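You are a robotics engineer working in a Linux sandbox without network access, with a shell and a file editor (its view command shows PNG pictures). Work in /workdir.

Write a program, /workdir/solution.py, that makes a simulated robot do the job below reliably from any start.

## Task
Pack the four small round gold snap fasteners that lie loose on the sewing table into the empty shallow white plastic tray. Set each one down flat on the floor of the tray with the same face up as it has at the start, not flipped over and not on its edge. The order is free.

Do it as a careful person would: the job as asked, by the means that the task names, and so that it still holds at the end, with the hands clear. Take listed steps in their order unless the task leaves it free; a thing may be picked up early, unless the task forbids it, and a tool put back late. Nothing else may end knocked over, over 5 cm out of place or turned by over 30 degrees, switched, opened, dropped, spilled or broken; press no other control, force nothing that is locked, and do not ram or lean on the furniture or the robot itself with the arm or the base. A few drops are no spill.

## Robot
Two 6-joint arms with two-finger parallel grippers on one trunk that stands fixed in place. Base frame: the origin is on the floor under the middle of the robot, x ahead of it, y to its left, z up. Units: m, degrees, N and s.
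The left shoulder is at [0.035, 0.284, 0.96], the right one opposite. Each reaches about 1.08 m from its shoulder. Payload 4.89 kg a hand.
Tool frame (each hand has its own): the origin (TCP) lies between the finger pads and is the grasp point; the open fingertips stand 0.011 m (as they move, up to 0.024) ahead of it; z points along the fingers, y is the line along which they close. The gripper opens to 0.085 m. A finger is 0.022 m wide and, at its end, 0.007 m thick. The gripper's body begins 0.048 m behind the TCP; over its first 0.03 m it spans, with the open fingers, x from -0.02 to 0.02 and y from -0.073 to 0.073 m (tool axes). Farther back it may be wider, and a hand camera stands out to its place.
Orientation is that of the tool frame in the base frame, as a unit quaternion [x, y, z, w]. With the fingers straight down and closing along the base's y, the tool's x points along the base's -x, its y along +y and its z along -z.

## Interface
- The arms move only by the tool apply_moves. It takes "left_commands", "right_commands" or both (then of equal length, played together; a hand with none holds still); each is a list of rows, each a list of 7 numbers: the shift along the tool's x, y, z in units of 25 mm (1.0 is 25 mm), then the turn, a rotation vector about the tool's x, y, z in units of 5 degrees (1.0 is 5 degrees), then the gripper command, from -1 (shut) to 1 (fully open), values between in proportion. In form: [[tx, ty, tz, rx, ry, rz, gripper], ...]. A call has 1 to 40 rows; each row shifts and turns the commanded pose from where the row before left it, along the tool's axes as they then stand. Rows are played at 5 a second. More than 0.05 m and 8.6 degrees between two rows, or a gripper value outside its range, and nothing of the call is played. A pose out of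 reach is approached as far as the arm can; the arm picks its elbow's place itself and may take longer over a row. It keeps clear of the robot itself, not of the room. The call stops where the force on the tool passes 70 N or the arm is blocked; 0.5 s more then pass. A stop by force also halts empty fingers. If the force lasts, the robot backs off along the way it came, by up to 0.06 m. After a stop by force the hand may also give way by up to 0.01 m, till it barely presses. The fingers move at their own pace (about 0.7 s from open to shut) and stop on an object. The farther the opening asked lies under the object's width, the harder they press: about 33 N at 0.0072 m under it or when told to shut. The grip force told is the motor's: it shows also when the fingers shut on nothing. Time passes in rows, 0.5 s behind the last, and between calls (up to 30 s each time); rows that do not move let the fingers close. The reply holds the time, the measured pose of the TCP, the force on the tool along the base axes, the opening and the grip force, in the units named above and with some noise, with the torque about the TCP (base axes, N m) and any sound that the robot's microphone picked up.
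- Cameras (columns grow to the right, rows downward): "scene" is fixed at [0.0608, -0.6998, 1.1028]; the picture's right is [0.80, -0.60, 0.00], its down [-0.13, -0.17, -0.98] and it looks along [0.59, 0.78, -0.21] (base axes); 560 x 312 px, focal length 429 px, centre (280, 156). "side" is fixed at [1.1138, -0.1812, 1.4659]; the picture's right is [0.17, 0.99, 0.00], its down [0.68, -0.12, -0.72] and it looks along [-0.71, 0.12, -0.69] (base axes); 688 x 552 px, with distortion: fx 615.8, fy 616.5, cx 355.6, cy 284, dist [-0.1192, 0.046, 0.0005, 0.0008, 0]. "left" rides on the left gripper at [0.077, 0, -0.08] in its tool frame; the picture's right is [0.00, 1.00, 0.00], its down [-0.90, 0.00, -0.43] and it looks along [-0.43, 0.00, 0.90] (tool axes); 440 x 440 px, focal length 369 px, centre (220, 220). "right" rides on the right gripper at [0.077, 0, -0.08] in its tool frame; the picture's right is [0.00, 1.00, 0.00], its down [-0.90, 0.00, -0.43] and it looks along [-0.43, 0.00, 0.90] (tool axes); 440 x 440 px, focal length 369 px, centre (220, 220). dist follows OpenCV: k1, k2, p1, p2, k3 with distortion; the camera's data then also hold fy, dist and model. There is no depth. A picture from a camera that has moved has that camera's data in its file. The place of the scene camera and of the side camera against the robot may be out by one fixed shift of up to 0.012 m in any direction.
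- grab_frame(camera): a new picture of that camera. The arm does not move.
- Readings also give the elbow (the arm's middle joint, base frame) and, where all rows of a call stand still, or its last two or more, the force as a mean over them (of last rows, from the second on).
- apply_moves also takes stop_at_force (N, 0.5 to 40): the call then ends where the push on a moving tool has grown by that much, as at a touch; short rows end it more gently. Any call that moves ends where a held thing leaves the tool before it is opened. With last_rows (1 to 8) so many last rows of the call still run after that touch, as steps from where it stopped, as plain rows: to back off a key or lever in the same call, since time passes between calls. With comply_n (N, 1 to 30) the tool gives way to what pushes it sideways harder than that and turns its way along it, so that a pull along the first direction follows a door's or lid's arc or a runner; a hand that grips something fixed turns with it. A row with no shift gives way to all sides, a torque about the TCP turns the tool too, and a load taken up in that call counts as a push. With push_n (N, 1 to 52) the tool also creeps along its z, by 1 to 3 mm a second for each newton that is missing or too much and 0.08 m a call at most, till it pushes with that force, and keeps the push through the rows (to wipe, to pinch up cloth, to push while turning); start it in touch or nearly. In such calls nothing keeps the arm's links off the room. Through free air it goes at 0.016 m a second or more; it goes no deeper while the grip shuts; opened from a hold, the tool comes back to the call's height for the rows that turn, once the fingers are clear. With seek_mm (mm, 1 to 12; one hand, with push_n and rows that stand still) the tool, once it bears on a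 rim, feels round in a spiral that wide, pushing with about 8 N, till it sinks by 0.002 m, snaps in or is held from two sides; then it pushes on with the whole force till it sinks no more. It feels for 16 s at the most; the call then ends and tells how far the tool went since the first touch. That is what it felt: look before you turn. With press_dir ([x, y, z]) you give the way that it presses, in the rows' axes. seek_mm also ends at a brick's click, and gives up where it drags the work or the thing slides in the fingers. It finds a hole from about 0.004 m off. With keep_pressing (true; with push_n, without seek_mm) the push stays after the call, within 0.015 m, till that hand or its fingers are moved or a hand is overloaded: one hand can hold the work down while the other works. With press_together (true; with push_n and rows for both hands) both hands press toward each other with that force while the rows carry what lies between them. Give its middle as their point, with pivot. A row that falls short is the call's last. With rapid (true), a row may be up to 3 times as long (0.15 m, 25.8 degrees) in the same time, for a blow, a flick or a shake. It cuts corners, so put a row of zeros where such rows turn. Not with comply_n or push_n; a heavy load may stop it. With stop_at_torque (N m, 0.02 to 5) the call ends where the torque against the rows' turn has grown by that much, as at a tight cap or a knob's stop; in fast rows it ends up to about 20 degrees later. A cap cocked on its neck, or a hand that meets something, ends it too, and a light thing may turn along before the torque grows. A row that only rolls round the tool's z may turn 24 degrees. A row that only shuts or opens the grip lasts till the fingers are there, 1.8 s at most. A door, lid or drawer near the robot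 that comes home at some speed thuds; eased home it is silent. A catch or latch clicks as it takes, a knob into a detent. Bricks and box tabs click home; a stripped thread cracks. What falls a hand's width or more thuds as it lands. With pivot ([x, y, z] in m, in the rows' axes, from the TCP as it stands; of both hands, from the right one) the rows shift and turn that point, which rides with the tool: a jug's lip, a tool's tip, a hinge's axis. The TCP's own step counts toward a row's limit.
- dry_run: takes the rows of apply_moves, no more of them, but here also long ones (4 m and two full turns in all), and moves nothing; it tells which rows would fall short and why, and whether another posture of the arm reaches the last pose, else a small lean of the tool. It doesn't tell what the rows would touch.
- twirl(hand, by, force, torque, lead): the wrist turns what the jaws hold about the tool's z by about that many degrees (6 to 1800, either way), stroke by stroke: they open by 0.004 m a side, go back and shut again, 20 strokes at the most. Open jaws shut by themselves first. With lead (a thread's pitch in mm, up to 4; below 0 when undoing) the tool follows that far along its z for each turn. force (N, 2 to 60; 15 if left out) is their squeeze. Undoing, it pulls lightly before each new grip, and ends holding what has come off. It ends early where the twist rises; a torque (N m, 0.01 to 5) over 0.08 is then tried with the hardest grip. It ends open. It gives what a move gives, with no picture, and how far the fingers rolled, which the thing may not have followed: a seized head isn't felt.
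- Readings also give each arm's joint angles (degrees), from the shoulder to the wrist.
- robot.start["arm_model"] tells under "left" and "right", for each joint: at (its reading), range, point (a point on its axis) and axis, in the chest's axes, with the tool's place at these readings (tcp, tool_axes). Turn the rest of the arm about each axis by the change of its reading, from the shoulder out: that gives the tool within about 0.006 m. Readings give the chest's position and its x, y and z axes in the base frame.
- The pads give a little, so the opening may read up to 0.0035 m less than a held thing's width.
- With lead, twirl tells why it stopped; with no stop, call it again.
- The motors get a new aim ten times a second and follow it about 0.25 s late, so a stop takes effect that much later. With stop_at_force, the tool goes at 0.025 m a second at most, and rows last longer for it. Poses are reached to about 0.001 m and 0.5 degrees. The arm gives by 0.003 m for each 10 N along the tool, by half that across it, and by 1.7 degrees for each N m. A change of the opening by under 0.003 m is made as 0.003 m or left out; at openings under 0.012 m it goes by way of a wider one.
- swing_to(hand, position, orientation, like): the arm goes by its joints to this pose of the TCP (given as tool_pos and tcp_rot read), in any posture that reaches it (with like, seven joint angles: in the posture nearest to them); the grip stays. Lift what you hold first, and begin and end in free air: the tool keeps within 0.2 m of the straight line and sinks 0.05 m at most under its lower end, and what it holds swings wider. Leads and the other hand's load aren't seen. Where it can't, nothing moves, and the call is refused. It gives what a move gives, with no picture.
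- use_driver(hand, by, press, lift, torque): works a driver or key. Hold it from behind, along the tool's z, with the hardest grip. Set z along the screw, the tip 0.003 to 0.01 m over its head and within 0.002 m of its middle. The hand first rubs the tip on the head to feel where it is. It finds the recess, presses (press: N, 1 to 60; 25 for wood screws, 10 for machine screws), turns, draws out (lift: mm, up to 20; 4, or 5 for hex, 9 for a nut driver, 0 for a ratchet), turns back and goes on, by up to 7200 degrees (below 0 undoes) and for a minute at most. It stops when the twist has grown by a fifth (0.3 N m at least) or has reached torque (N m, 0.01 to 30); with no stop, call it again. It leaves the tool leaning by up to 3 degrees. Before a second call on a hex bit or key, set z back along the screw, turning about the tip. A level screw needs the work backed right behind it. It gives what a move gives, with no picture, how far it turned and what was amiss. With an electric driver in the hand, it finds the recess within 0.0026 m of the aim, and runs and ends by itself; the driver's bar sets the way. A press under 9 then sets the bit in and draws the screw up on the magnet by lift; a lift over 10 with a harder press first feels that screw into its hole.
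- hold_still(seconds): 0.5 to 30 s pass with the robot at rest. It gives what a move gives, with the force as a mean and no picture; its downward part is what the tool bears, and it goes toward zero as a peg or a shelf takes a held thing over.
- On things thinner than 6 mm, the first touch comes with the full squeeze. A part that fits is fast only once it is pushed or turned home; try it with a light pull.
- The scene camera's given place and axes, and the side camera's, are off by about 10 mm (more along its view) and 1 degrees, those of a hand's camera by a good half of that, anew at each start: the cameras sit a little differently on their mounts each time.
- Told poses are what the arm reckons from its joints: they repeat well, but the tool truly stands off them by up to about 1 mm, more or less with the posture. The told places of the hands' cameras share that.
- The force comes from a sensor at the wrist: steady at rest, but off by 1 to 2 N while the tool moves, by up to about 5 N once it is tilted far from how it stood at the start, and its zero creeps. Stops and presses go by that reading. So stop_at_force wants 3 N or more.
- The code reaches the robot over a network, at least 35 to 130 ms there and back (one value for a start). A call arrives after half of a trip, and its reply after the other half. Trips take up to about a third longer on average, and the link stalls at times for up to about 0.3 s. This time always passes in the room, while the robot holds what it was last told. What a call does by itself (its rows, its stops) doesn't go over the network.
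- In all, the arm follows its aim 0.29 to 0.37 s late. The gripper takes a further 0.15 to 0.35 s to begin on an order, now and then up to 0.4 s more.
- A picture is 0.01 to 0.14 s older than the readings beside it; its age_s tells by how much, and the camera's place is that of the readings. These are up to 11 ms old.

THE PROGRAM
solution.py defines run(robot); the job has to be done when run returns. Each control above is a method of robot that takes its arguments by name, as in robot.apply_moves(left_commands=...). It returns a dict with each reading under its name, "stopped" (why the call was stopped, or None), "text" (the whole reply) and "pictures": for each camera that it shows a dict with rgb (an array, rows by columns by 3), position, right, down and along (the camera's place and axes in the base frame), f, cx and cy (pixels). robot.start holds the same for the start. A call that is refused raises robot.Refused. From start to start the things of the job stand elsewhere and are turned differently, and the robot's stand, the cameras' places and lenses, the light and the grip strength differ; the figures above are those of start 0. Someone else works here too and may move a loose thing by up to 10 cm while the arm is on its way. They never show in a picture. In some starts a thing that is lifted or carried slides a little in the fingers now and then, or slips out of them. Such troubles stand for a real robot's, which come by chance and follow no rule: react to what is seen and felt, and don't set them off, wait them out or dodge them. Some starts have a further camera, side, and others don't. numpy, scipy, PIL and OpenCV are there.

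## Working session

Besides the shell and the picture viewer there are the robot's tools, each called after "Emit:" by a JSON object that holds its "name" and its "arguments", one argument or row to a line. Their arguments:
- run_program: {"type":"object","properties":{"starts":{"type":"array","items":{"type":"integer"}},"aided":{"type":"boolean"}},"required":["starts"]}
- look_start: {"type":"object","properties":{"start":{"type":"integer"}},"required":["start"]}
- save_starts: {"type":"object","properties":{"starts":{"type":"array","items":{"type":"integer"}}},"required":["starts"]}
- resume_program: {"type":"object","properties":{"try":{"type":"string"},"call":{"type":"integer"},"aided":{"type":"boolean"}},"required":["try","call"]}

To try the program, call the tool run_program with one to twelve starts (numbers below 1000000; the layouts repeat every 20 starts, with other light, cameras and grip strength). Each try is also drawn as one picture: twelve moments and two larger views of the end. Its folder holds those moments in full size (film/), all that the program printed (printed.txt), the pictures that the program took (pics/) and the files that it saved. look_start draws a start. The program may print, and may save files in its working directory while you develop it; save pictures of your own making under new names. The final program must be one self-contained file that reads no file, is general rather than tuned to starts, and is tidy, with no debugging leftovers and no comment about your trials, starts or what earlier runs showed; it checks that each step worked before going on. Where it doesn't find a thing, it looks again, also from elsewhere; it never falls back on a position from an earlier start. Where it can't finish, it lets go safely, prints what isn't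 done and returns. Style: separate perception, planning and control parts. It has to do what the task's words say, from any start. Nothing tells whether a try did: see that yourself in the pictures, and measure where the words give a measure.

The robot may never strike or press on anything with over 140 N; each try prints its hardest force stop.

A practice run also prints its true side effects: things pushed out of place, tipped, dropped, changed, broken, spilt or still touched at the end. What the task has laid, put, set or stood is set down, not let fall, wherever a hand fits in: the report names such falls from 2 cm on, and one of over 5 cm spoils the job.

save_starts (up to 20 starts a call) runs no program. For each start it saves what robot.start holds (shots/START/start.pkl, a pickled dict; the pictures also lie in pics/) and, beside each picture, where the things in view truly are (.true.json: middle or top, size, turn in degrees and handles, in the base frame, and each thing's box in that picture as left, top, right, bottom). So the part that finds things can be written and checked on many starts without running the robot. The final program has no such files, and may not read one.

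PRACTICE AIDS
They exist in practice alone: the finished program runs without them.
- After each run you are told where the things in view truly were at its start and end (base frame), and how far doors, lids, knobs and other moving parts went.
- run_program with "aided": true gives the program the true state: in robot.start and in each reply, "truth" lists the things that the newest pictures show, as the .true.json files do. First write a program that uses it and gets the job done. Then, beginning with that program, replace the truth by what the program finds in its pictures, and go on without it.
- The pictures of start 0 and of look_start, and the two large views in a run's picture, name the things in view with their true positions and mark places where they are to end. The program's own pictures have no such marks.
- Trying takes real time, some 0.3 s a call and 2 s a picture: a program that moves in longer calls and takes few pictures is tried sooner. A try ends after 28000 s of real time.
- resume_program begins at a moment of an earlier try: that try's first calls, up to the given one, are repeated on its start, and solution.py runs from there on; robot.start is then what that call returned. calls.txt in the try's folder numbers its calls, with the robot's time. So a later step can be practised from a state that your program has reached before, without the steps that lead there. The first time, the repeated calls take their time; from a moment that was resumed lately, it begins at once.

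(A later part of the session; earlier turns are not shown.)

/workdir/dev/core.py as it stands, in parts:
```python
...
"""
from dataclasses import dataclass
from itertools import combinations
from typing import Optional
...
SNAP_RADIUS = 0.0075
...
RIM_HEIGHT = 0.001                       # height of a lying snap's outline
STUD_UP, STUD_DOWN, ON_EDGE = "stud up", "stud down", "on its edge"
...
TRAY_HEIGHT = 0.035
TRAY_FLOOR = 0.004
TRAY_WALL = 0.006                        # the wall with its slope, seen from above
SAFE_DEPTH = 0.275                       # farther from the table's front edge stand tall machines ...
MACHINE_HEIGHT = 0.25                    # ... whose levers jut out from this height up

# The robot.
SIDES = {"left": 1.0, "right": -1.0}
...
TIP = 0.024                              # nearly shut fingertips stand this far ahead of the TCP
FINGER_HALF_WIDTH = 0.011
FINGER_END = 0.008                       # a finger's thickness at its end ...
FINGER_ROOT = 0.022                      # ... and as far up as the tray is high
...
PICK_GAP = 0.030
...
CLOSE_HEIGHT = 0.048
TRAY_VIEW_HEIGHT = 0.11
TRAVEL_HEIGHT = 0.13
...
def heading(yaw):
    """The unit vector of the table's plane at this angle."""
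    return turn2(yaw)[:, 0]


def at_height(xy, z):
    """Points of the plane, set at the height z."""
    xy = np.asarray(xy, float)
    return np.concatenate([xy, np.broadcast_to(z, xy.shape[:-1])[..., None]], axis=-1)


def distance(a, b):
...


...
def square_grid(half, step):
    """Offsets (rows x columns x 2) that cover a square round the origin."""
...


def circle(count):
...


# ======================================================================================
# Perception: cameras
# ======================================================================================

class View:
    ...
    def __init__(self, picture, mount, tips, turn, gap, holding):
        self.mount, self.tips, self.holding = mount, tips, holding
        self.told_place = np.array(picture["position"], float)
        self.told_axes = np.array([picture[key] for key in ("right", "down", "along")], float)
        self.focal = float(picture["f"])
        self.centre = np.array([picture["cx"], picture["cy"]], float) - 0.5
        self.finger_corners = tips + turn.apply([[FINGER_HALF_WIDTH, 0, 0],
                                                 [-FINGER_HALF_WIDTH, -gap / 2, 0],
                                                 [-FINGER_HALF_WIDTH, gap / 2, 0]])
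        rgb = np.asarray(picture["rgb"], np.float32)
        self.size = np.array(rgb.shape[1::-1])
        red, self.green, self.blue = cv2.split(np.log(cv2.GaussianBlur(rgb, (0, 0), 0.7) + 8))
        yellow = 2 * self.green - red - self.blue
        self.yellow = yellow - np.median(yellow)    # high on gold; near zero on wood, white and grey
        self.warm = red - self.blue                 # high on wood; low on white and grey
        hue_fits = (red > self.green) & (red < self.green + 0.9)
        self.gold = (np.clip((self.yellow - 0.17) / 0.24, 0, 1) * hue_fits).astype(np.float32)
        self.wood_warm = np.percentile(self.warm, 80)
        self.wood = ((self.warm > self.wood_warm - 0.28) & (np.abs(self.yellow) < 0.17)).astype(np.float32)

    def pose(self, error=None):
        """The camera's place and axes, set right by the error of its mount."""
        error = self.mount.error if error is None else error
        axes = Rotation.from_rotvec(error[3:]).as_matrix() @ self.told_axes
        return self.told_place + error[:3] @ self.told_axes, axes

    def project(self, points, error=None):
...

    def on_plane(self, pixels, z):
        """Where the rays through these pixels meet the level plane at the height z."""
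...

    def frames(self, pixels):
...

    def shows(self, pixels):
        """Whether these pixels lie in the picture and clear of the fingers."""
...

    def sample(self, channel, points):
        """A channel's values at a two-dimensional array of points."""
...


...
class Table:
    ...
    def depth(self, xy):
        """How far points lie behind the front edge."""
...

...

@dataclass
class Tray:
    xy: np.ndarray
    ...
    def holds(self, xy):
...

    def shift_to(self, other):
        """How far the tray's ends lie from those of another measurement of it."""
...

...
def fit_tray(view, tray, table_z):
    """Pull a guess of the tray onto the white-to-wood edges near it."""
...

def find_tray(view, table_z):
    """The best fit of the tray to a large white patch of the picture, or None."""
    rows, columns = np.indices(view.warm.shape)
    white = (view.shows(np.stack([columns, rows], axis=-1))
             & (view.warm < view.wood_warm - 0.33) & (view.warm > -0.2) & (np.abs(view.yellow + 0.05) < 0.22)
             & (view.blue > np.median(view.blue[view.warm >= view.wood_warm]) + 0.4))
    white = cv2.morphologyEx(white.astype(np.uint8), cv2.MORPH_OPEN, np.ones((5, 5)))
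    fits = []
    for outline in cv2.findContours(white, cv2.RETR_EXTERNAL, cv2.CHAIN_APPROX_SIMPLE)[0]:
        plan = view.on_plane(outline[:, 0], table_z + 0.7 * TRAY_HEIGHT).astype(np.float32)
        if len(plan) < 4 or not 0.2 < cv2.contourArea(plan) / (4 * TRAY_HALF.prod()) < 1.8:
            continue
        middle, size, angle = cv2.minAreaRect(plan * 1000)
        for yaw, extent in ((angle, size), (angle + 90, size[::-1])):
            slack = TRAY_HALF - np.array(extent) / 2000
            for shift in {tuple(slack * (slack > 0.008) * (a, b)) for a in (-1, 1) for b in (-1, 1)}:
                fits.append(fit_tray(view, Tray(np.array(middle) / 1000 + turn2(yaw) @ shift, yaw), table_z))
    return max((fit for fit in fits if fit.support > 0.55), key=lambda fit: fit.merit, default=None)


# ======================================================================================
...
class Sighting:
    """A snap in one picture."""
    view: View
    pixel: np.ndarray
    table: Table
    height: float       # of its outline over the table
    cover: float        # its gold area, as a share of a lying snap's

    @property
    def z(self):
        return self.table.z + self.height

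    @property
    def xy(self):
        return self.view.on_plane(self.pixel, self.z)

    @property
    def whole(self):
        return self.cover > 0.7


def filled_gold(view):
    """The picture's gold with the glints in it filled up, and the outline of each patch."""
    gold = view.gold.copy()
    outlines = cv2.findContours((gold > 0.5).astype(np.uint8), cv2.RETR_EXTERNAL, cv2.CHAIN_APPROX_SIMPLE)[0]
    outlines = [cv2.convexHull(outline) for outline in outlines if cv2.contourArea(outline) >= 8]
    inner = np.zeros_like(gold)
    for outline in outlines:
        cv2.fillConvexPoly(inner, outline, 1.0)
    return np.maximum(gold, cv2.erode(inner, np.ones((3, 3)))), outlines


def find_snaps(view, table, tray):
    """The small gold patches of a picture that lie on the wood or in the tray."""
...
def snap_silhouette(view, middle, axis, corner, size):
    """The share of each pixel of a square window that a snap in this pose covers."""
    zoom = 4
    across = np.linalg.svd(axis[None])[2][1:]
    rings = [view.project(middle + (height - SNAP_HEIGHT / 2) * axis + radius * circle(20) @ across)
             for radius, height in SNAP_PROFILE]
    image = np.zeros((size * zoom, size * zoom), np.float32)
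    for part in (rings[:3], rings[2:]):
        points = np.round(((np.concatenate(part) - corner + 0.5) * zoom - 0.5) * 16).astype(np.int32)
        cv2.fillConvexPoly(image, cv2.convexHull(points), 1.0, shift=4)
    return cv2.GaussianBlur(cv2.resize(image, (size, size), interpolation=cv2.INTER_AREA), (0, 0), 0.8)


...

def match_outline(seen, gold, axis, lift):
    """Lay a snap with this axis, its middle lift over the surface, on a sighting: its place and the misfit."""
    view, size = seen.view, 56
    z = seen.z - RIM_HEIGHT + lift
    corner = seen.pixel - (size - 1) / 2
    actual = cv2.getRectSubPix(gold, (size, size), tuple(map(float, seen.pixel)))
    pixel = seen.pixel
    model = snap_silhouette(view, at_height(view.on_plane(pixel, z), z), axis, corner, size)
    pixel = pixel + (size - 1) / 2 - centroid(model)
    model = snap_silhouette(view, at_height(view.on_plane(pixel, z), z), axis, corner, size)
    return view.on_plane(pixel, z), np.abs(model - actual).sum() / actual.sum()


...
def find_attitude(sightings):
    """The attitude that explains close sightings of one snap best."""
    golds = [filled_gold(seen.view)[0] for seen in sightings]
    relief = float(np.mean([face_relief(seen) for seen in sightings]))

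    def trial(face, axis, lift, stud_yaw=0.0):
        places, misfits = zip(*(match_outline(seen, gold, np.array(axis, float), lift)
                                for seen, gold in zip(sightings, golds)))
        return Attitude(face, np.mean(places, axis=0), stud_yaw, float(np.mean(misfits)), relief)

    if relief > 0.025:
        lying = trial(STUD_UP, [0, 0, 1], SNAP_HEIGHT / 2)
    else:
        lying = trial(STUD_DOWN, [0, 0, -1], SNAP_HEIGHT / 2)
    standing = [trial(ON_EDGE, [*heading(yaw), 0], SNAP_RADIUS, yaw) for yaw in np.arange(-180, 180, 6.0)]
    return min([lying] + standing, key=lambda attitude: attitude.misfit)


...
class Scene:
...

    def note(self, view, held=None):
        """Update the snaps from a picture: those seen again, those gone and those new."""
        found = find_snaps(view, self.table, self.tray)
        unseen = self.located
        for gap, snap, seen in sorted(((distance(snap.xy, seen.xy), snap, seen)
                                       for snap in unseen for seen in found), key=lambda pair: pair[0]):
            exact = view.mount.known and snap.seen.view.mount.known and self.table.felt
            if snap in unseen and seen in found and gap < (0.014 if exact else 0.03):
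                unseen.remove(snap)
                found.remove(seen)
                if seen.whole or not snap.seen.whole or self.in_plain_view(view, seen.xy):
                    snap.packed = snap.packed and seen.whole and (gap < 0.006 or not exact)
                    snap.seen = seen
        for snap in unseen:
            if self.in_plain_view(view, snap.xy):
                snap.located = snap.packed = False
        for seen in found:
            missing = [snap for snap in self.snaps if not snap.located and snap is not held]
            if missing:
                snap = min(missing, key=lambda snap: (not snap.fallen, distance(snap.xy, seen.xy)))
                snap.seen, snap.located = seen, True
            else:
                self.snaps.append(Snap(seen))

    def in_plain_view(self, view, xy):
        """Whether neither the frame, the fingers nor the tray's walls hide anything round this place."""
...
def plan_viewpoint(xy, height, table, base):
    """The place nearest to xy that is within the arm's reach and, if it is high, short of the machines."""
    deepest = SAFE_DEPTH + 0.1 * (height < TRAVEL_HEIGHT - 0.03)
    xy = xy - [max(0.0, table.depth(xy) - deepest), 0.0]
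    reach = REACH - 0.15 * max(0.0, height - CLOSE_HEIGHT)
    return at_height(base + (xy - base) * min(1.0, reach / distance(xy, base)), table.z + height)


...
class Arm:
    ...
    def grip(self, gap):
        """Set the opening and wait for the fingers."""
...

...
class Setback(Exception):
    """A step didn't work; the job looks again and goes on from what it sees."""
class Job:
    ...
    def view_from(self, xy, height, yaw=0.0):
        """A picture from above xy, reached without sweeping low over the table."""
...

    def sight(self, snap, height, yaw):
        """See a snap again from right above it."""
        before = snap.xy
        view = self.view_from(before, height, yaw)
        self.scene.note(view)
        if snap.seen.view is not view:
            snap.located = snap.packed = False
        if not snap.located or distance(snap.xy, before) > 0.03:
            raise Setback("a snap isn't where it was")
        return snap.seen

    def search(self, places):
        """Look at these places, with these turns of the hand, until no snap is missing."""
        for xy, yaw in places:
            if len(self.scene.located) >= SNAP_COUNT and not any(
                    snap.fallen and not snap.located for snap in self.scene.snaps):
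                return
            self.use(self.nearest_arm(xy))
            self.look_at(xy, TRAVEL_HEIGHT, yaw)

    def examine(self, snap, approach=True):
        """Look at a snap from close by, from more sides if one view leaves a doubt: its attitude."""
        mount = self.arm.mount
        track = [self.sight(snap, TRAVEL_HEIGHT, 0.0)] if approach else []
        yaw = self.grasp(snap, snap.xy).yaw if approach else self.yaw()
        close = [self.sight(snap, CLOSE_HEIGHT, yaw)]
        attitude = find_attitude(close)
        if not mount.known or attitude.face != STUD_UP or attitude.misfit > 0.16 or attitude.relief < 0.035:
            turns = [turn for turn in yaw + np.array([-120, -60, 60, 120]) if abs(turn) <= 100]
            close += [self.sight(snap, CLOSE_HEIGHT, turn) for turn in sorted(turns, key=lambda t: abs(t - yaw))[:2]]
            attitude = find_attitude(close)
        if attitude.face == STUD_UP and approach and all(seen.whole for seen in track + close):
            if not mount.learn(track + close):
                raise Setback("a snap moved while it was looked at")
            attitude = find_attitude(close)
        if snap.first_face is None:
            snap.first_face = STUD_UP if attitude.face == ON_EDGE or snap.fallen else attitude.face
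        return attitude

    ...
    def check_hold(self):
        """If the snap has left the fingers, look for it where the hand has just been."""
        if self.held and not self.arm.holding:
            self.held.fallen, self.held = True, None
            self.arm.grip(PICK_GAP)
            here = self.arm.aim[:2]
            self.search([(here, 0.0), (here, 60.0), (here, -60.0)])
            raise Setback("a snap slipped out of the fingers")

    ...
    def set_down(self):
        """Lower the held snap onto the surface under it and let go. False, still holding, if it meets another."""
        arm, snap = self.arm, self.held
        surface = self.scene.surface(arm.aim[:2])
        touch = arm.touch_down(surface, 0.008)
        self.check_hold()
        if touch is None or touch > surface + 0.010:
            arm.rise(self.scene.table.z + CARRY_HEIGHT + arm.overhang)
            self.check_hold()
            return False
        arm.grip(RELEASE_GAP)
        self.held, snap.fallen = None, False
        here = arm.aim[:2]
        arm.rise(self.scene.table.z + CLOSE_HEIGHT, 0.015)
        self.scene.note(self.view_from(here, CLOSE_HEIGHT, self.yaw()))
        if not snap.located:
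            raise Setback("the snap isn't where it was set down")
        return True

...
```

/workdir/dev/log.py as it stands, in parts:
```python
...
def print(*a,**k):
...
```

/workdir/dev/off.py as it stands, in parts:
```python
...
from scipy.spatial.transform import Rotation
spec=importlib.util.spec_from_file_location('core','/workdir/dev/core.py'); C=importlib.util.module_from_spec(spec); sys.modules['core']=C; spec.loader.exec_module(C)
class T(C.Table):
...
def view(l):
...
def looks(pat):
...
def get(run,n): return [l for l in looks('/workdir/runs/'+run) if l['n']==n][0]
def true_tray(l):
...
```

View /workdir/pics/a.png

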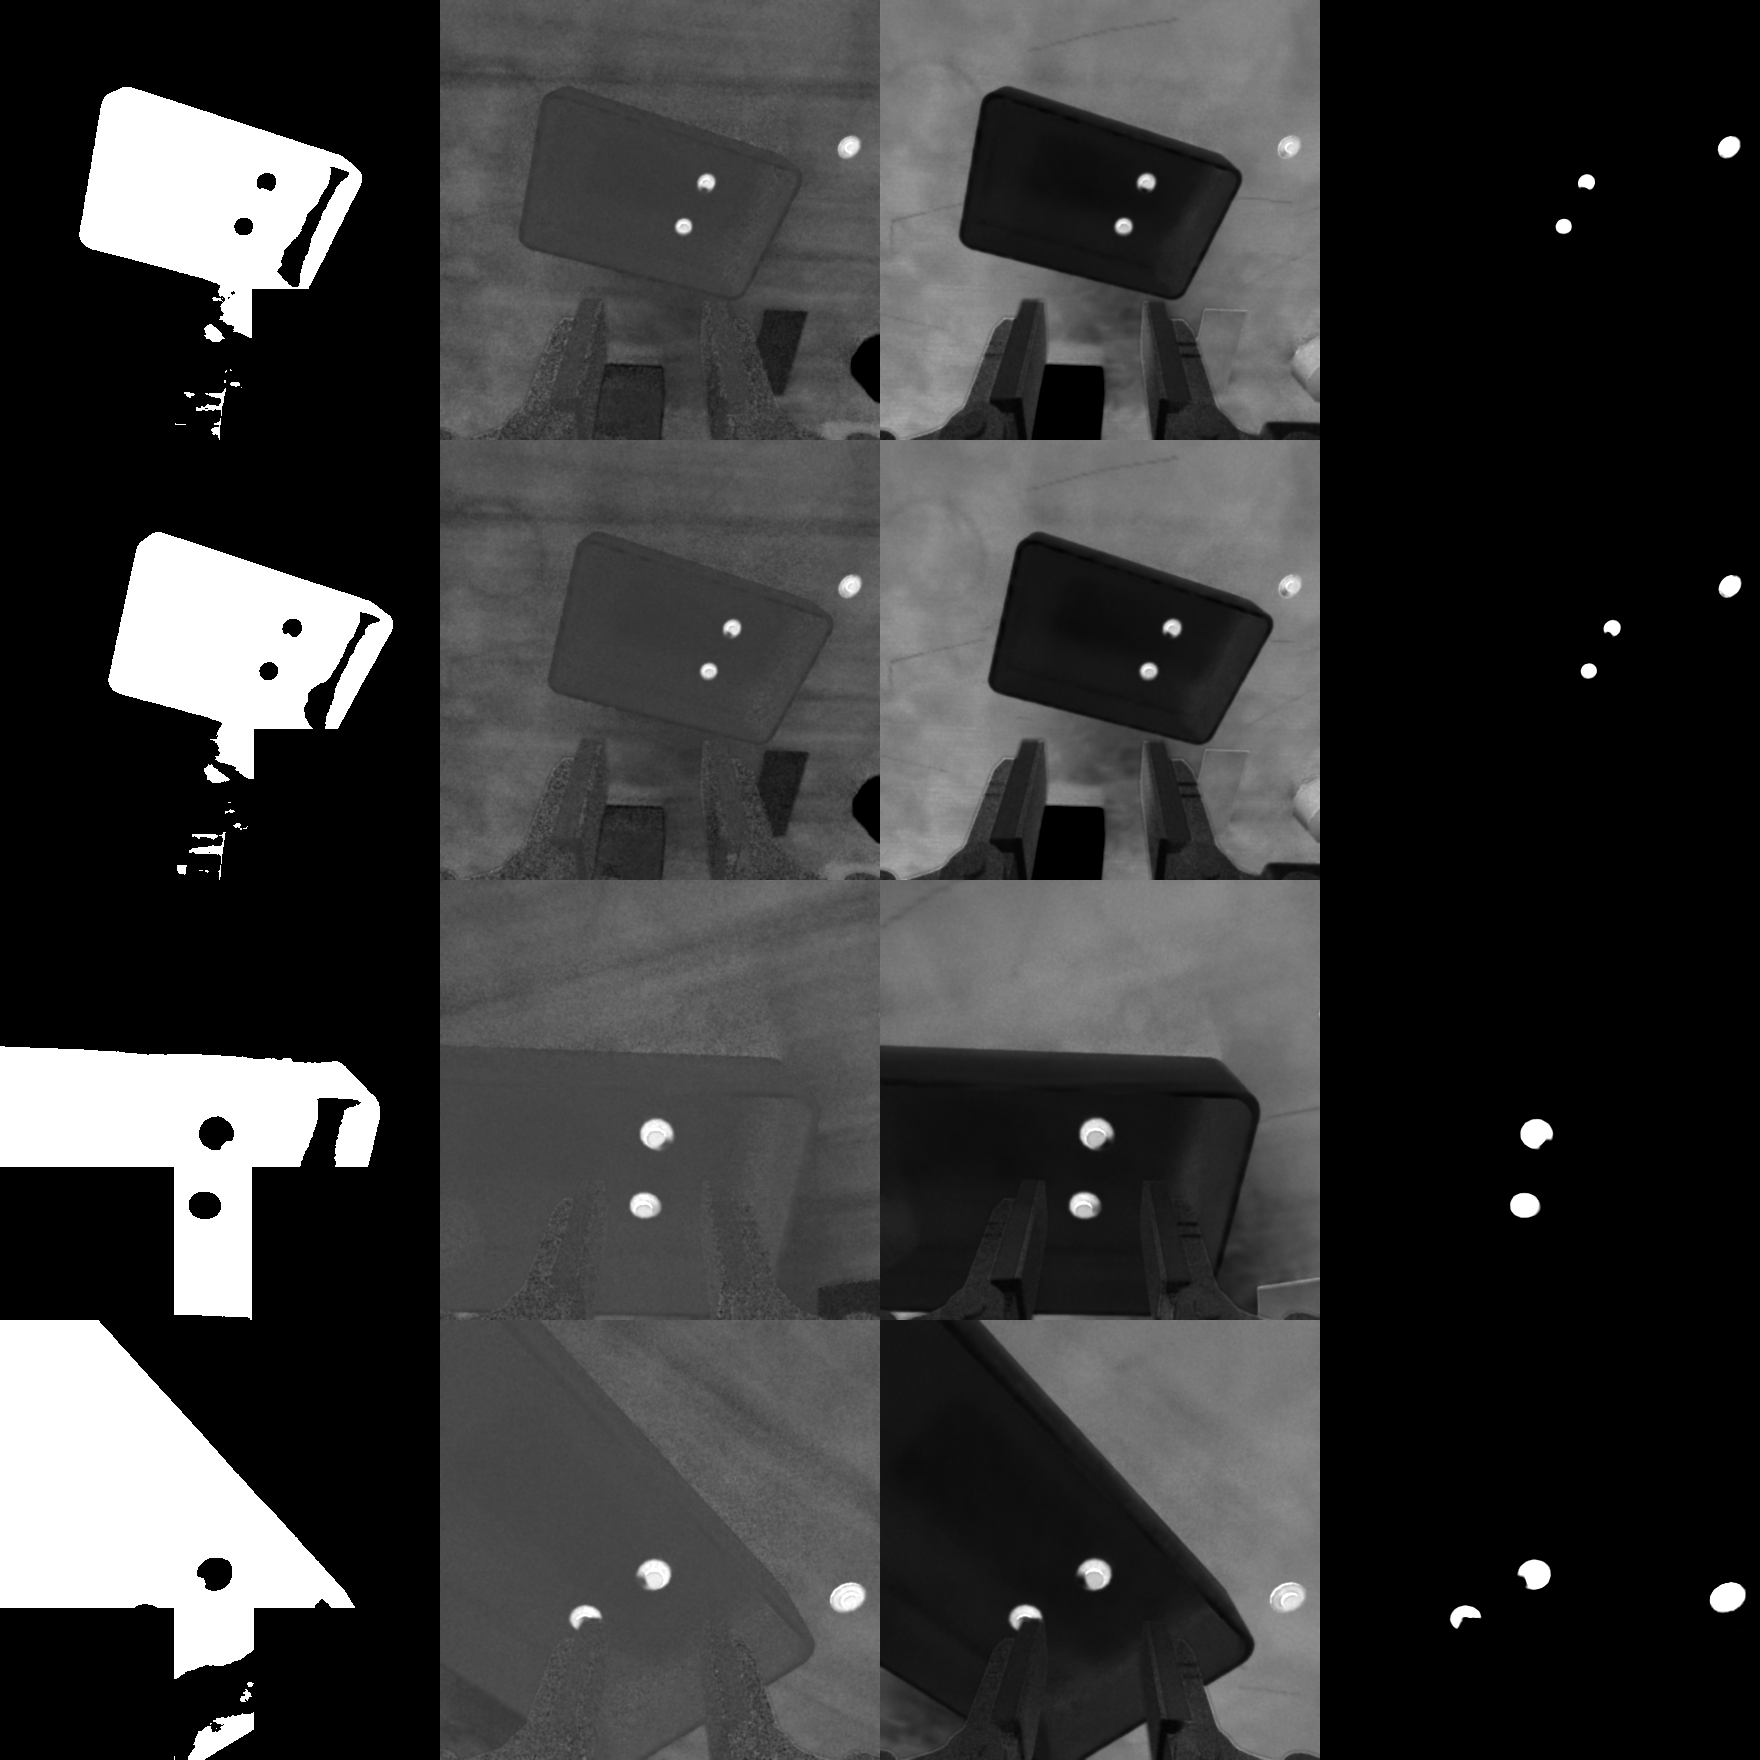

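```bash
cd /workdir && cat > dev/evalp.py <<'EOF'
"""offline perception statistics over logged looks"""
from off import *
import collections,time
pat=sys.argv[1]; what=sys.argv[2]
stats=collections.defaultdict(list); bad=[]
for l in looks(pat):
    if not l['truth'] or l.get('edge') is None: continue
    v=view(l); tt=true_tray(l); table=T(0.7993,l['edge'])
    if not tt: continue
    tray=C.Tray(np.array(tt['centre'][:2]),tt['yaw'])
    if 't' in what:
        ref=C.fit_tray(v,tray,table.z)
        t0=time.time(); f=C.find_tray(v,table.z); stats['time'].append(time.time()-t0)
        if ref.seen>0.55:
            if f is None or f.support<0.8 or f.shift_to(tray)>(0.008 if l['known'] else 0.03): bad.append((l['run'],l['n'],'tray',f,ref))
            elif l['known']: stats['trayerr'].append(f.shift_to(tray)); stats['support'].append(f.support)
        elif f is not None and f.seen>0.55 and f.support>0.8 and f.shift_to(tray)>0.03: bad.append((l['run'],l['n'],'false tray',f,ref))
    if 's' in what:
        found=C.find_snaps(v,table,tray); snaps=[t for t in l['truth'] if t['name'][0]=='s']
        close=l['tips'][2]<0.86
        for s in found:
            if min(C.distance(s.xy,t['centre'][:2]) for t in snaps)>(0.012 if l['known'] else 0.03): bad.append((l['run'],l['n'],'false snap',s.xy,s.cover))
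        for t in snaps:
            c=np.array(t['centre'])
            if c[2]>0.82: continue
            sc=C.Scene.__new__(C.Scene); sc.table=table; sc.tray=tray
            if not sc.in_plain_view(v,c[:2]): continue
            s=min(found,key=lambda s:C.distance(s.xy,c[:2]),default=None)
            if s is None or C.distance(s.xy,c[:2])>(0.012 if l['known'] else 0.03): bad.append((l['run'],l['n'],'missed',c)); continue
            if not l['known']: continue
            key=('tray' if tray.holds(c[:2]) else 'wood','close' if close else 'far',t['tilt'])
            stats[key+('cover',)].append(s.cover); stats[key+('err',)].append(C.distance(s.xy,c[:2])*1000)
            if close and 'a' in what and C.distance(c[:2],l['tips'][:2])<0.01:
                a=C.find_attitude([s]); want={0:C.STUD_UP,180:C.STUD_DOWN}.get(t['tilt'],C.ON_EDGE)
                stats[key+('misfit',)].append(a.misfit); stats[key+('relief',)].append(a.relief); stats[key+('aerr',)].append(C.distance(a.xy,c[:2])*1000)
                if a.face!=want: bad.append((l['run'],l['n'],want,a))
for k in sorted(stats,key=str): print(k,len(stats[k]),np.round(np.percentile(stats[k],[0,5,50,95,100]),3))
print(len(bad),'bad')
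for b in bad[:25]: print(b)
EOF
cd dev && time python3 evalp.py '/workdir/runs/00[56]*' tsa 2>&1 | cut -c1-260
```

```text
('tray', 'close', 0, 'aerr') 78 [0.114 0.378 0.909 5.683 6.495]
('tray', 'close', 0, 'cover') 153 [0.817 0.854 0.915 0.994 1.015]
('tray', 'close', 0, 'err') 153 [0.117 0.379 0.847 1.817 2.414]
('tray', 'close', 0, 'misfit') 78 [0.074 0.085 0.155 0.224 0.239]
('tray', 'close', 0, 'relief') 78 [0.049 0.054 0.104 0.138 0.145]
('tray', 'far', 0, 'cover') 109 [0.592 0.675 0.794 0.878 0.921]
('tray', 'far', 0, 'err') 109 [0.076 0.274 0.98  2.655 3.242]
('wood', 'close', 0, 'aerr') 33 [0.12  0.129 0.827 1.821 2.081]
('wood', 'close', 0, 'cover') 36 [0.961 0.996 1.054 1.112 1.151]
('wood', 'close', 0, 'err') 36 [0.055 0.175 0.569 1.531 1.767]
('wood', 'close', 0, 'misfit') 33 [0.038 0.047 0.06  0.089 0.146]
('wood', 'close', 0, 'relief') 33 [0.057 0.069 0.114 0.141 0.152]
('wood', 'close', 180, 'aerr') 26 [0.182 0.212 0.459 0.827 1.033]
('wood', 'close', 180, 'cover') 27 [1.054 1.065 1.097 1.158 1.176]
('wood', 'close', 180, 'err') 27 [0.625 0.798 1.494 2.163 2.24 ]
('wood', 'close', 180, 'misfit') 26 [0.036 0.038 0.043 0.061 0.065]
('wood', 'close', 180, 'relief') 26 [0.003 0.005 0.006 0.012 0.015]
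('wood', 'close', 90, 'aerr') 30 [0.15  0.244 0.604 0.965 1.13 ]
('wood', 'close', 90, 'cover') 30 [0.37  0.385 0.698 0.808 0.825]
('wood', 'close', 90, 'err') 30 [2.087 2.118 3.008 5.059 5.235]
('wood', 'close', 90, 'misfit') 30 [0.075 0.083 0.113 0.202 0.228]
('wood', 'close', 90, 'relief') 30 [0.149 0.169 0.249 0.345 0.387]
('wood', 'far', 0, 'cover') 65 [0.943 0.988 1.054 1.133 1.162]
('wood', 'far', 0, 'err') 65 [0.163 0.261 0.641 2.414 2.78 ]
('wood', 'far', 180, 'cover') 9 [1.009 1.009 1.034 1.066 1.071]
('wood', 'far', 180, 'err') 9 [0.128 0.233 0.966 1.913 2.086]
('wood', 'far', 90, 'cover') 10 [0.345 0.346 0.393 0.497 0.5  ]
('wood', 'far', 90, 'err') 10 [0.997 1.153 1.75  3.119 3.662]
support 38 [0.853 0.868 1.    1.    1.   ]
time 348 [0.005 0.005 0.006 0.042 0.058]
trayerr 38 [0.001 0.001 0.002 0.003 0.003]
13 bad
('006_start0', 101, 'stud up', Attitude(face='on its edge', xy=array([ 0.61451907, -0.20514617]), stud_yaw=np.float64(-156.0), misfit=0.1858849823474884, relief=0.11120844404015344))
('006_start0', 103, 'stud up', Attitude(face='on its edge', xy=array([ 0.61453463, -0.20511104]), stud_yaw=np.float64(-156.0), misfit=0.17230141162872314, relief=0.10422371237422652))
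('006_start1', 63, 'stud up', Attitude(face='on its edge', xy=array([0.66989753, 0.02798792]), stud_yaw=np.float64(-180.0), misfit=0.18638233840465546, relief=0.14405921552535653))
('006_start1', 83, 'tray', None, Tray(xy=array([0.68782447, 0.01140461]), yaw=np.float64(72.10504580519263), seen=np.float64(0.6440677966101694), support=np.float64(1.0), weakest=np.float64(1.0)))
('006_start1', 85, 'stud up', Attitude(face='on its edge', xy=array([0.67476967, 0.04416476]), stud_yaw=np.float64(-174.0), misfit=0.22406180202960968, relief=0.1197456172556566))
('006_start1', 87, 'stud up', Attitude(face='on its edge', xy=array([0.67505028, 0.0483407 ]), stud_yaw=np.float64(174.0), misfit=0.22458262741565704, relief=0.12642006370543454))
('006_start1', 91, 'tray', None, Tray(xy=array([0.68709096, 0.0105761 ]), yaw=np.float64(72.70120095327812), seen=np.float64(0.8813559322033898), support=np.float64(1.0), weakest=np.float64(1.0)))
('006_start1', 92, 'tray', None, Tray(xy=array([0.68711271, 0.01062783]), yaw=np.float64(72.72427506174965), seen=np.float64(0.8813559322033898), support=np.float64(1.0), weakest=np.float64(1.0)))
('006_start1', 96, 'tray', None, Tray(xy=array([0.68904894, 0.01047633]), yaw=np.float64(71.98029254876984), seen=np.float64(0.8220338983050848), support=np.float64(1.0), weakest=np.float64(1.0)))
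('006_start1', 163, 'stud up', Attitude(face='on its edge', xy=array([ 0.65539208, -0.01057085]), stud_yaw=np.float64(168.0), misfit=0.23949916660785675, relief=0.1043557934973204))
('006_start1', 165, 'stud up', Attitude(face='on its edge', xy=array([ 0.65508441, -0.01076602]), stud_yaw=np.float64(168.0), misfit=0.2332741618156433, relief=0.1252458203105731))
('006_start1', 173, 'tray', None, Tray(xy=array([0.68723348, 0.00948857]), yaw=np.float64(72.24474402377095), seen=np.float64(0.711864406779661), support=np.float64(1.0), weakest=np.float64(1.0)))
('006_start1', 175, 'stud up', Attitude(face='on its edge', xy=array([0.67538922, 0.04541458]), stud_yaw=np.float64(174.0), misfit=0.22326511144638062, relief=0.11816653739405206))
real	0m18.020s
user	0m17.949s
sys	0m0.345s
```

```bash
cd /workdir && python3 - <<'EOF'
p='dev/core.py'; s=open(p).read()
def rep(a,b,n=1):
    global s
    assert s.count(a)==n,(s.count(a),a)
    s=s.replace(a,b)
def between(a,b,new):
    global s
    i=s.index(a); j=s.index(b,i); s=s[:i]+new+s[j:]

between('''        rgb = np.asarray(picture["rgb"], np.float32)''','''    def pose(self''','''        self.rgb = cv2.GaussianBlur(np.asarray(picture["rgb"], np.float32), (0, 0), 0.7)
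        self.size = np.array(self.rgb.shape[1::-1])
        red, self.green, self.blue = cv2.split(np.log(self.rgb + 8))
        self.warm = red - self.blue                 # high on wood; low on white and grey
        yellow = 2 * self.green - red - self.blue   # high on gold; low on wood, white and grey
        ground = cv2.medianBlur(np.clip(yellow * 100 + 100, 0, 255).astype(np.uint8), 101) / 100 - 1
        self.gold = (yellow > ground + 0.28) & (red > self.green) & (red < self.green + 0.9)
        self.yellow = yellow - np.median(yellow)
        self.wood_warm = np.percentile(self.warm, 80)
        self.wood = ((self.warm > self.wood_warm - 0.28) & (np.abs(self.yellow) < 0.17)).astype(np.float32)

''')

between('''def find_tray(view, table_z):''','''

# ======================================================================================
# Perception: the snaps''','''def find_tray(view, table_z):
    """The best fit of the tray to the white of a picture, or None."""
    step = 0.005
    white = ((view.warm < view.wood_warm - 0.33) & (view.warm > -0.2) & (np.abs(view.yellow + 0.05) < 0.3)
             & (view.blue > np.median(view.blue[view.warm >= view.wood_warm]) + 0.4))
    grid = view.on_plane(view.centre, table_z) + square_grid(0.4, step)
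    points = at_height(grid, table_z + 0.7 * TRAY_HEIGHT)
    votes = (2 * view.sample(white.astype(np.float32), points) - 1) * view.shows(view.project(points))
    guesses = []
    for yaw in np.arange(-90.0, 90.0, 10.0):
        outside = Tray(np.zeros(2), yaw).outside(square_grid(0.125, step))
        template = np.where(outside < 0, 1.0, -1.0 * (outside < 0.02))
        score = cv2.filter2D(votes, -1, template, borderType=cv2.BORDER_CONSTANT)
        score += cv2.filter2D(np.minimum(votes, 0), -1, 1.0 * (template < 0), borderType=cv2.BORDER_CONSTANT)
        best = np.unravel_index(score.argmax(), score.shape)
        guesses.append((score[best] / (outside < 0).sum(), Tray(grid[best], yaw)))
    guesses.sort(key=lambda guess: -guess[0])
    fits = [fit_tray(view, tray, table_z) for share, tray in guesses[:4] if share > 0.15]
    return max((fit for fit in fits if fit.support > 0.55), key=lambda fit: fit.merit, default=None)
''')

rep('''    cover: float        # its gold area, as a share of a lying snap's
''','''    cover: float        # its area, as a share of a lying snap's
    matte: np.ndarray   # the share of each pixel that it covers
''')
between('''def filled_gold(view):''','''@dataclass
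class Attitude''','''def hull_mask(points, shape):
    return cv2.fillConvexPoly(np.zeros(shape, np.float32), cv2.convexHull(points), 1.0)


def gold_matte(view, outline):
    """The share of each pixel that a gold patch covers, whatever it lies on, with its glints filled up."""
    core = hull_mask(outline, view.gold.shape)
    near = cv2.dilate(core, np.ones((5, 5)))
    ground = np.median(view.rgb[cv2.dilate(near, np.ones((7, 7))) > near], axis=0)
    gold = np.median(view.rgb[core > 0], axis=0)
    tint = view.rgb @ (gold - ground * (gold @ ground) / (ground @ ground))
    matte = near * np.clip(tint / np.maximum(cv2.dilate(tint * core, np.ones((5, 5))), 1.0), 0, 1)
    solid = cv2.findNonZero((matte > 0.5).astype(np.uint8))
    return matte if solid is None else np.maximum(matte, cv2.erode(hull_mask(solid, core.shape), np.ones((3, 3))))


def may_be_snap(view, pixel, table, tray):
    """Whether a gold patch here lies on the wood or by the tray, and isn't the one in the fingers."""
    xy = view.on_plane(pixel, table.z)
    if view.holding and distance(pixel, view.project(view.tips)) < 0.115 * view.focal:
        return False
    if table.depth(xy) < -0.02 or distance(xy, view.told_place[:2]) > 0.55:
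        return False
    around = at_height(xy + 0.016 * circle(24), table.z)[None]
    on_wood = view.sample(view.warm, around)[view.shows(view.project(around))] > view.wood_warm - 0.45
    return on_wood.sum() >= max(4, 0.5 * on_wood.size) or (tray is not None and tray.outside(xy) < 0.04)


def find_snaps(view, table, tray):
    """The gold patches of a picture that are as large as a snap; two that touch are told apart."""
    step = 0.0005
    disc = (np.linalg.norm(square_grid(SNAP_RADIUS, step), axis=-1) <= SNAP_RADIUS).astype(np.float32)
    found = []
    for outline in cv2.findContours(view.gold.astype(np.uint8), cv2.RETR_EXTERNAL, cv2.CHAIN_APPROX_NONE)[0]:
        middle = outline[:, 0].mean(axis=0)
        if cv2.contourArea(outline) < 8 or not may_be_snap(view, middle, table, tray):
            continue
        xy = view.on_plane(middle, table.z)
        height = RIM_HEIGHT + TRAY_FLOOR * (tray is not None and tray.holds(xy))
        matte = gold_matte(view, outline)
        points = at_height(xy + square_grid(0.03, step), table.z + height)
        patch = view.sample(matte, points) * view.frames(view.project(points))
        count = max(1, round(patch.sum() / disc.sum() - 0.15))
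        for _ in range(count if count <= 2 else 0):
            best = np.unravel_index(cv2.filter2D(patch, -1, disc).argmax(), patch.shape)
            own = distance(points, points[best]) < SNAP_RADIUS * (1.6 if count == 1 else 1.1)
            cover = patch[own].sum() / disc.sum()
            if cover > 0.2:
                pixel = view.project(np.average(points[own], axis=0, weights=patch[own]))
                region = hull_mask(np.round(view.project(points[own])).astype(np.int32), matte.shape)
                found.append(Sighting(view, pixel, table, height, float(cover), matte * region))
            patch[own] = 0
    return found


''')
between('''    image = np.zeros((size * zoom, size * zoom), np.float32)''','''    return cv2.GaussianBlur(cv2.resize''','''    points = np.round((np.concatenate(rings) - corner + 0.5) * zoom - 0.5).astype(np.int32)
    image = hull_mask(points, (size * zoom, size * zoom))
''')
rep("def match_outline(seen, gold, axis, lift):","def match_outline(seen, axis, lift):")
rep("cv2.getRectSubPix(gold, (size","cv2.getRectSubPix(seen.matte, (size")
rep('''    golds = [filled_gold(seen.view)[0] for seen in sightings]
''','')
rep('''zip(*(match_outline(seen, gold, np.array(axis, float), lift)
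                                for seen, gold in zip(sightings, golds)))''','''zip(*(match_outline(seen, np.array(axis, float), lift) for seen in sightings))''')
open(p,'w').write(s)
EOF
cd dev && time python3 evalp.py '/workdir/runs/00[56]*' tsa 2>&1 | cut -c1-260
```

```text
('tray', 'close', 0, 'aerr') 78 [0.144 0.359 0.895 1.892 2.477]
('tray', 'close', 0, 'cover') 153 [0.943 0.975 1.034 1.098 1.117]
('tray', 'close', 0, 'err') 153 [0.234 0.42  0.898 1.867 2.416]
('tray', 'close', 0, 'misfit') 78 [0.044 0.047 0.061 0.103 0.128]
('tray', 'close', 0, 'relief') 78 [0.049 0.054 0.105 0.138 0.144]
('tray', 'far', 0, 'cover') 109 [0.894 0.917 0.982 1.033 1.116]
('tray', 'far', 0, 'err') 109 [0.133 0.242 0.95  2.71  3.273]
('wood', 'close', 0, 'aerr') 33 [0.031 0.147 0.741 2.014 2.457]
('wood', 'close', 0, 'cover') 36 [1.033 1.062 1.115 1.207 1.222]
('wood', 'close', 0, 'err') 36 [0.131 0.173 0.627 1.69  2.131]
('wood', 'close', 0, 'misfit') 33 [0.056 0.059 0.082 0.132 0.142]
('wood', 'close', 0, 'relief') 33 [0.057 0.072 0.114 0.141 0.154]
('wood', 'close', 180, 'aerr') 26 [0.142 0.224 0.444 0.758 0.936]
('wood', 'close', 180, 'cover') 27 [1.133 1.138 1.16  1.206 1.212]
('wood', 'close', 180, 'err') 27 [0.685 0.905 1.498 2.078 2.19 ]
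('wood', 'close', 180, 'misfit') 26 [0.058 0.059 0.075 0.091 0.093]
('wood', 'close', 180, 'relief') 26 [0.003 0.005 0.006 0.012 0.015]
('wood', 'close', 90, 'aerr') 30 [0.135 0.166 0.495 0.834 0.909]
('wood', 'close', 90, 'cover') 30 [0.451 0.463 0.77  0.875 0.886]
('wood', 'close', 90, 'err') 30 [2.094 2.117 3.211 4.885 5.028]
('wood', 'close', 90, 'misfit') 30 [0.067 0.077 0.102 0.199 0.223]
('wood', 'close', 90, 'relief') 30 [0.15  0.17  0.25  0.343 0.395]
('wood', 'far', 0, 'cover') 65 [1.018 1.038 1.11  1.19  1.212]
('wood', 'far', 0, 'err') 65 [0.056 0.174 0.709 2.303 2.713]
('wood', 'far', 180, 'cover') 9 [1.11  1.11  1.134 1.16  1.165]
('wood', 'far', 180, 'err') 9 [0.36  0.45  0.929 1.951 2.111]
('wood', 'far', 90, 'cover') 10 [0.429 0.435 0.488 0.598 0.612]
('wood', 'far', 90, 'err') 10 [0.981 1.142 1.919 3.508 4.106]
support 43 [0.851 0.991 1.    1.    1.   ]
time 348 [0.05  0.05  0.066 0.086 0.116]
trayerr 43 [0.001 0.001 0.002 0.003 0.003]
2 bad
('006_start3', 34, 'false snap', array([ 0.75765891, -0.52996514]), 1.3146309852600098)
('006_start3', 131, 'false snap', array([0.89838652, 0.14373411]), 0.21448670327663422)
real	0m37.062s
user	0m37.075s
sys	0m0.214s
```

```bash
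cd /workdir/dev && cat > t4.py <<'EOF'
from off import *
ims=[]
for run,n in (('006_start3',34),('006_start3',131),('006_start3',8),('006_start4',4)):
    try: l=get(run,n)
    except IndexError: l=[x for x in looks('/workdir/runs/'+run) if x['n']>=n][0]
    v=view(l); im=l['pic']['rgb'][...,::-1].copy(); m=im.copy(); m[v.gold]=(255,0,255)
    ims.append(np.vstack([im,m]))
cv2.imwrite('/workdir/pics/a.png',np.hstack(ims))
EOF
python3 t4.py
```

```text
(no output)
```

View /workdir/pics/a.png

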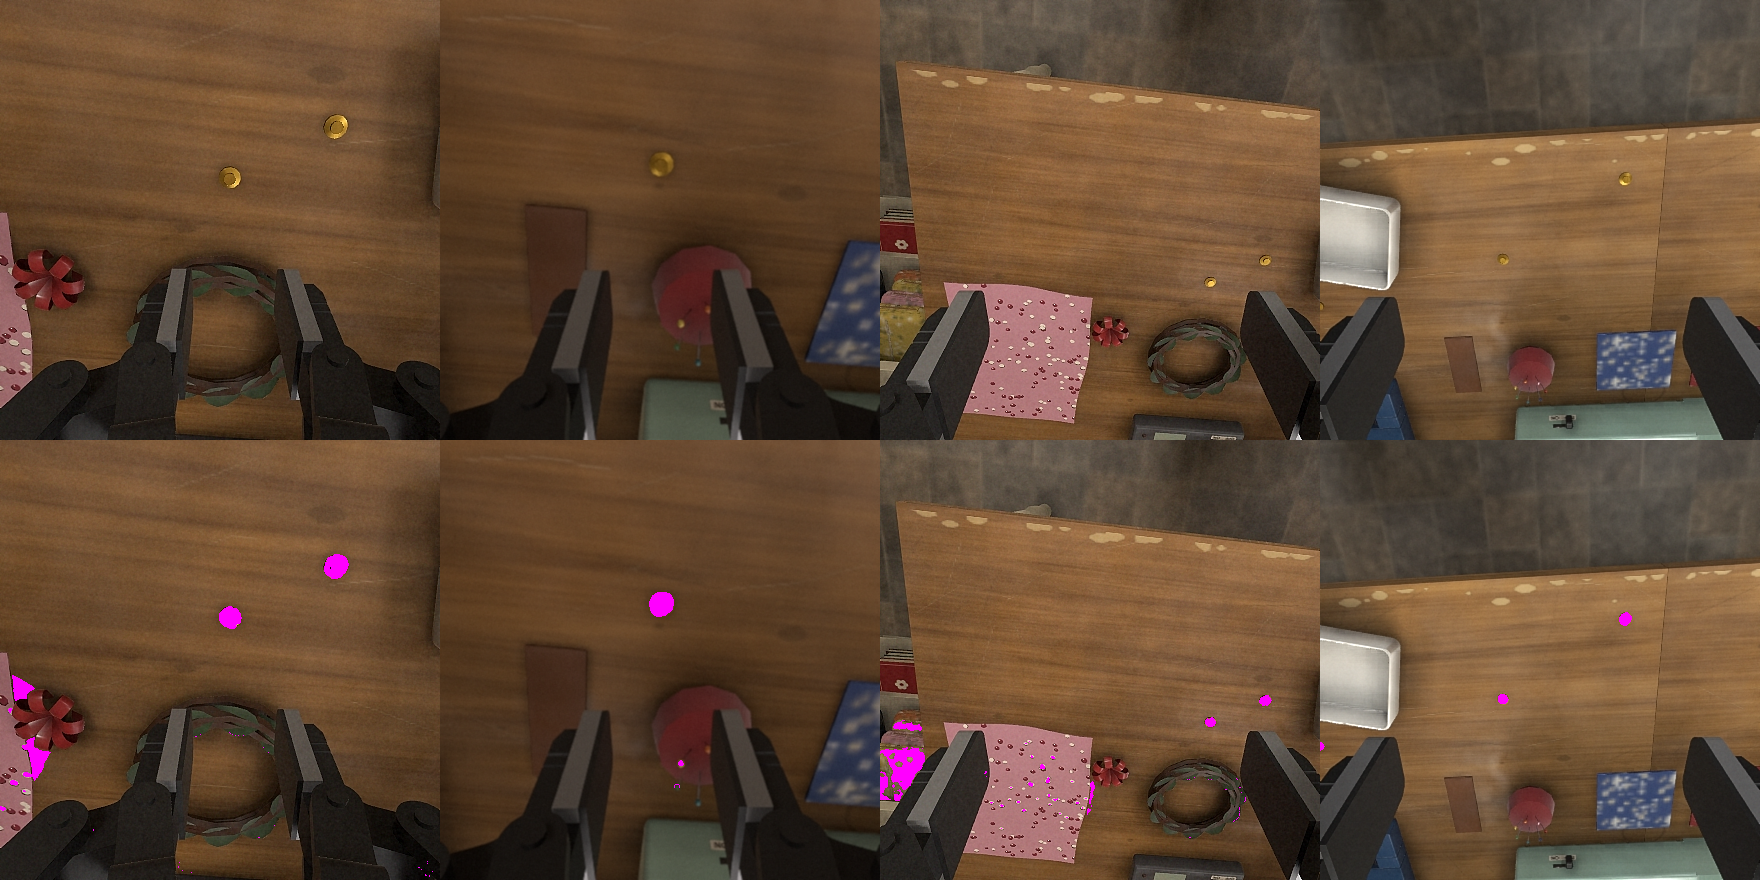

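```bash
cd /workdir && python3 - <<'EOF'
p='dev/core.py'; s=open(p).read()
def rep(a,b,n=1):
    global s
    assert s.count(a)==n,(s.count(a),a)
    s=s.replace(a,b)
def between(a,b,new):
    global s
    i=s.index(a); j=s.index(b,i); s=s[:i]+new+s[j:]
between('''        yellow = 2 * self.green - red - self.blue   # high''','''        self.wood_warm =''','''        yellow = 2 * self.green - red - self.blue
        self.yellow = yellow - np.median(yellow)    # high on gold; near zero on wood, white and grey
        ground = cv2.medianBlur(np.clip(self.yellow * 100 + 100, 95, 120).astype(np.uint8), 101) / 100 - 1
        self.gold = (self.yellow > ground + 0.28) & (red > self.green) & (red < self.green + 0.9)
''')
rep('''    on_wood = view.sample(view.warm, around)[view.shows(view.project(around))] > view.wood_warm - 0.45
''','''    on_wood = (view.sample(view.warm, around) > view.wood_warm - 0.45) & (abs(view.sample(view.yellow, around)) < 0.3)
    on_wood = on_wood[view.shows(view.project(around))]
''')
open(p,'w').write(s)
EOF
cd dev && time python3 evalp.py '/workdir/runs/00[56]*' tsa 2>&1 | cut -c1-260 | grep -v "err'\|relief"
```

```text
('tray', 'close', 0, 'cover') 153 [0.942 0.975 1.034 1.098 1.117]
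('tray', 'close', 0, 'misfit') 78 [0.044 0.047 0.061 0.103 0.128]
('tray', 'far', 0, 'cover') 109 [0.885 0.916 0.975 1.033 1.112]
('wood', 'close', 0, 'cover') 36 [1.033 1.061 1.115 1.198 1.222]
('wood', 'close', 0, 'misfit') 33 [0.056 0.06  0.082 0.129 0.142]
('wood', 'close', 180, 'cover') 27 [1.133 1.137 1.16  1.205 1.212]
('wood', 'close', 180, 'misfit') 26 [0.058 0.059 0.076 0.09  0.093]
('wood', 'close', 90, 'cover') 30 [0.451 0.463 0.77  0.875 0.884]
('wood', 'close', 90, 'misfit') 30 [0.067 0.077 0.102 0.199 0.223]
('wood', 'far', 0, 'cover') 65 [1.018 1.038 1.109 1.191 1.209]
('wood', 'far', 180, 'cover') 9 [1.109 1.109 1.134 1.16  1.166]
('wood', 'far', 90, 'cover') 10 [0.426 0.433 0.488 0.598 0.612]
support 43 [0.851 0.991 1.    1.    1.   ]
time 348 [0.058 0.075 0.092 0.151 0.167]
trayerr 43 [0.001 0.001 0.002 0.003 0.003]
1 bad
('006_start4', 90, 'false snap', array([0.88413252, 0.27134472]), 0.3798275291919708)
real	0m59.002s
user	0m58.819s
sys	0m0.362s
```

```bash
cd /workdir && python3 - <<'EOF'
p='dev/core.py'; s=open(p).read()
def rep(a,b,n=1):
    global s
    assert s.count(a)==n,(s.count(a),a)
    s=s.replace(a,b)
def between(a,b,new):
    global s
    i=s.index(a); j=s.index(b,i); s=s[:i]+new+s[j:]
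between('''    if table.depth(xy) < -0.02 or distance(xy, view.told_place''','''

def find_snaps''','''    if not -0.02 < table.depth(xy) < FULL_DEPTH or distance(xy, view.told_place[:2]) > 0.55:
        return False
    ring = at_height(xy + 0.016 * circle(24), table.z)[None]
    on_wood = (view.sample(view.warm, ring) > view.wood_warm - 0.45) & (abs(view.sample(view.yellow, ring)) < 0.3)
    on_wood = on_wood[view.shows(view.project(ring)) & (table.depth(ring) > min(0.01, table.depth(xy)))]
    return on_wood.sum() >= max(4, 0.7 * on_wood.size) or (tray is not None and tray.outside(xy) < 0.04)
''')
rep('''MACHINE_HEIGHT = 0.25                    # ... whose levers jut out from this height up
''','''MACHINE_HEIGHT = 0.25                    # ... whose levers jut out from this height up
FULL_DEPTH = 0.375                       # as far as a low hand gets by leaning back
''')
rep("    deepest = SAFE_DEPTH + 0.1 * (height < TRAVEL_HEIGHT - 0.03)\n","    deepest = FULL_DEPTH if height < TRAY_VIEW_HEIGHT else SAFE_DEPTH\n")

rep('''            self.arm.grip(PICK_GAP)
            here = self.arm.aim[:2]
''','''            here = self.arm.aim[:2]
''')
rep('''        self.scene.note(self.view_from(here, CLOSE_HEIGHT, self.yaw()))
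        if not snap.located:
            raise Setback("the snap isn't where it was set down")
''','''        view = self.view_from(here, CLOSE_HEIGHT, self.yaw())
        self.scene.expect(snap, view, here)
        self.scene.note(view)
        if not snap.located:
            raise Setback("the snap isn't where it was set down")
''')
rep('''    def note(self, view, held=None):''','''    def expect(self, snap, view, xy):
        """Have a snap that isn't located be looked for at this place first."""
        snap.seen = replace(snap.seen, view=view, pixel=view.project(at_height(xy, snap.seen.z)))

    def note(self, view, held=None):''')
rep("from dataclasses import dataclass\n","from dataclasses import dataclass, replace\n")

between('''    def sight(self, snap, height, yaw):''','''    def search(self''','''    def sight(self, snap, height, yaw):
        """See a snap again from right above it; beside a wall of the tray, with the camera over it."""
        before = snap.xy
        by_wall = abs(self.scene.tray.outside(before)) < WALL_SHADOW
        view = self.view_from(before + by_wall * CAMERA_OFFSET * heading(yaw), height, yaw)
        self.scene.note(view)
        if snap.seen.view is not view:
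            snap.located = snap.packed = False
        if not snap.located or distance(snap.xy, before) > 0.03:
            raise Setback("a snap isn't where it was")
        return snap.seen

''')
rep('''TRAY_WALL = 0.006 ''','''WALL_SHADOW = 0.026                      # this near to the rim a wall may hide part of a snap
TRAY_WALL = 0.006 ''')
rep('''FINGER_HALF_WIDTH = 0.011
''','''CAMERA_OFFSET = 0.06                     # a snap this far behind the fingertips is seen from almost straight above
FINGER_HALF_WIDTH = 0.011
''')
rep('''        if not mount.known or attitude.face != STUD_UP or attitude.misfit > 0.16 or attitude.relief < 0.035:
''','''        plain = attitude.face == STUD_UP and attitude.misfit < 0.16 and attitude.relief > 0.035
        if not plain or not mount.known or self.scene.tray.holds(snap.xy):
''')
rep('''        """Look at a snap from close by, from more sides if one view leaves a doubt: its attitude."""''','''        """A snap's attitude, seen from close by; from three sides in the tray or where one view leaves a doubt."""''')
open(p,'w').write(s)
EOF
cat dev/core.py dev/log.py > solution.py; cd dev && python3 evalp.py '/workdir/runs/00[56]*' s 2>&1 | cut -c1-260 | tail -4
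```

```text
('wood', 'far', 180, 'err') 9 [0.36  0.45  0.927 1.951 2.111]
('wood', 'far', 90, 'cover') 10 [0.426 0.433 0.488 0.598 0.612]
('wood', 'far', 90, 'err') 10 [0.983 1.143 1.919 3.508 4.106]
0 bad
```

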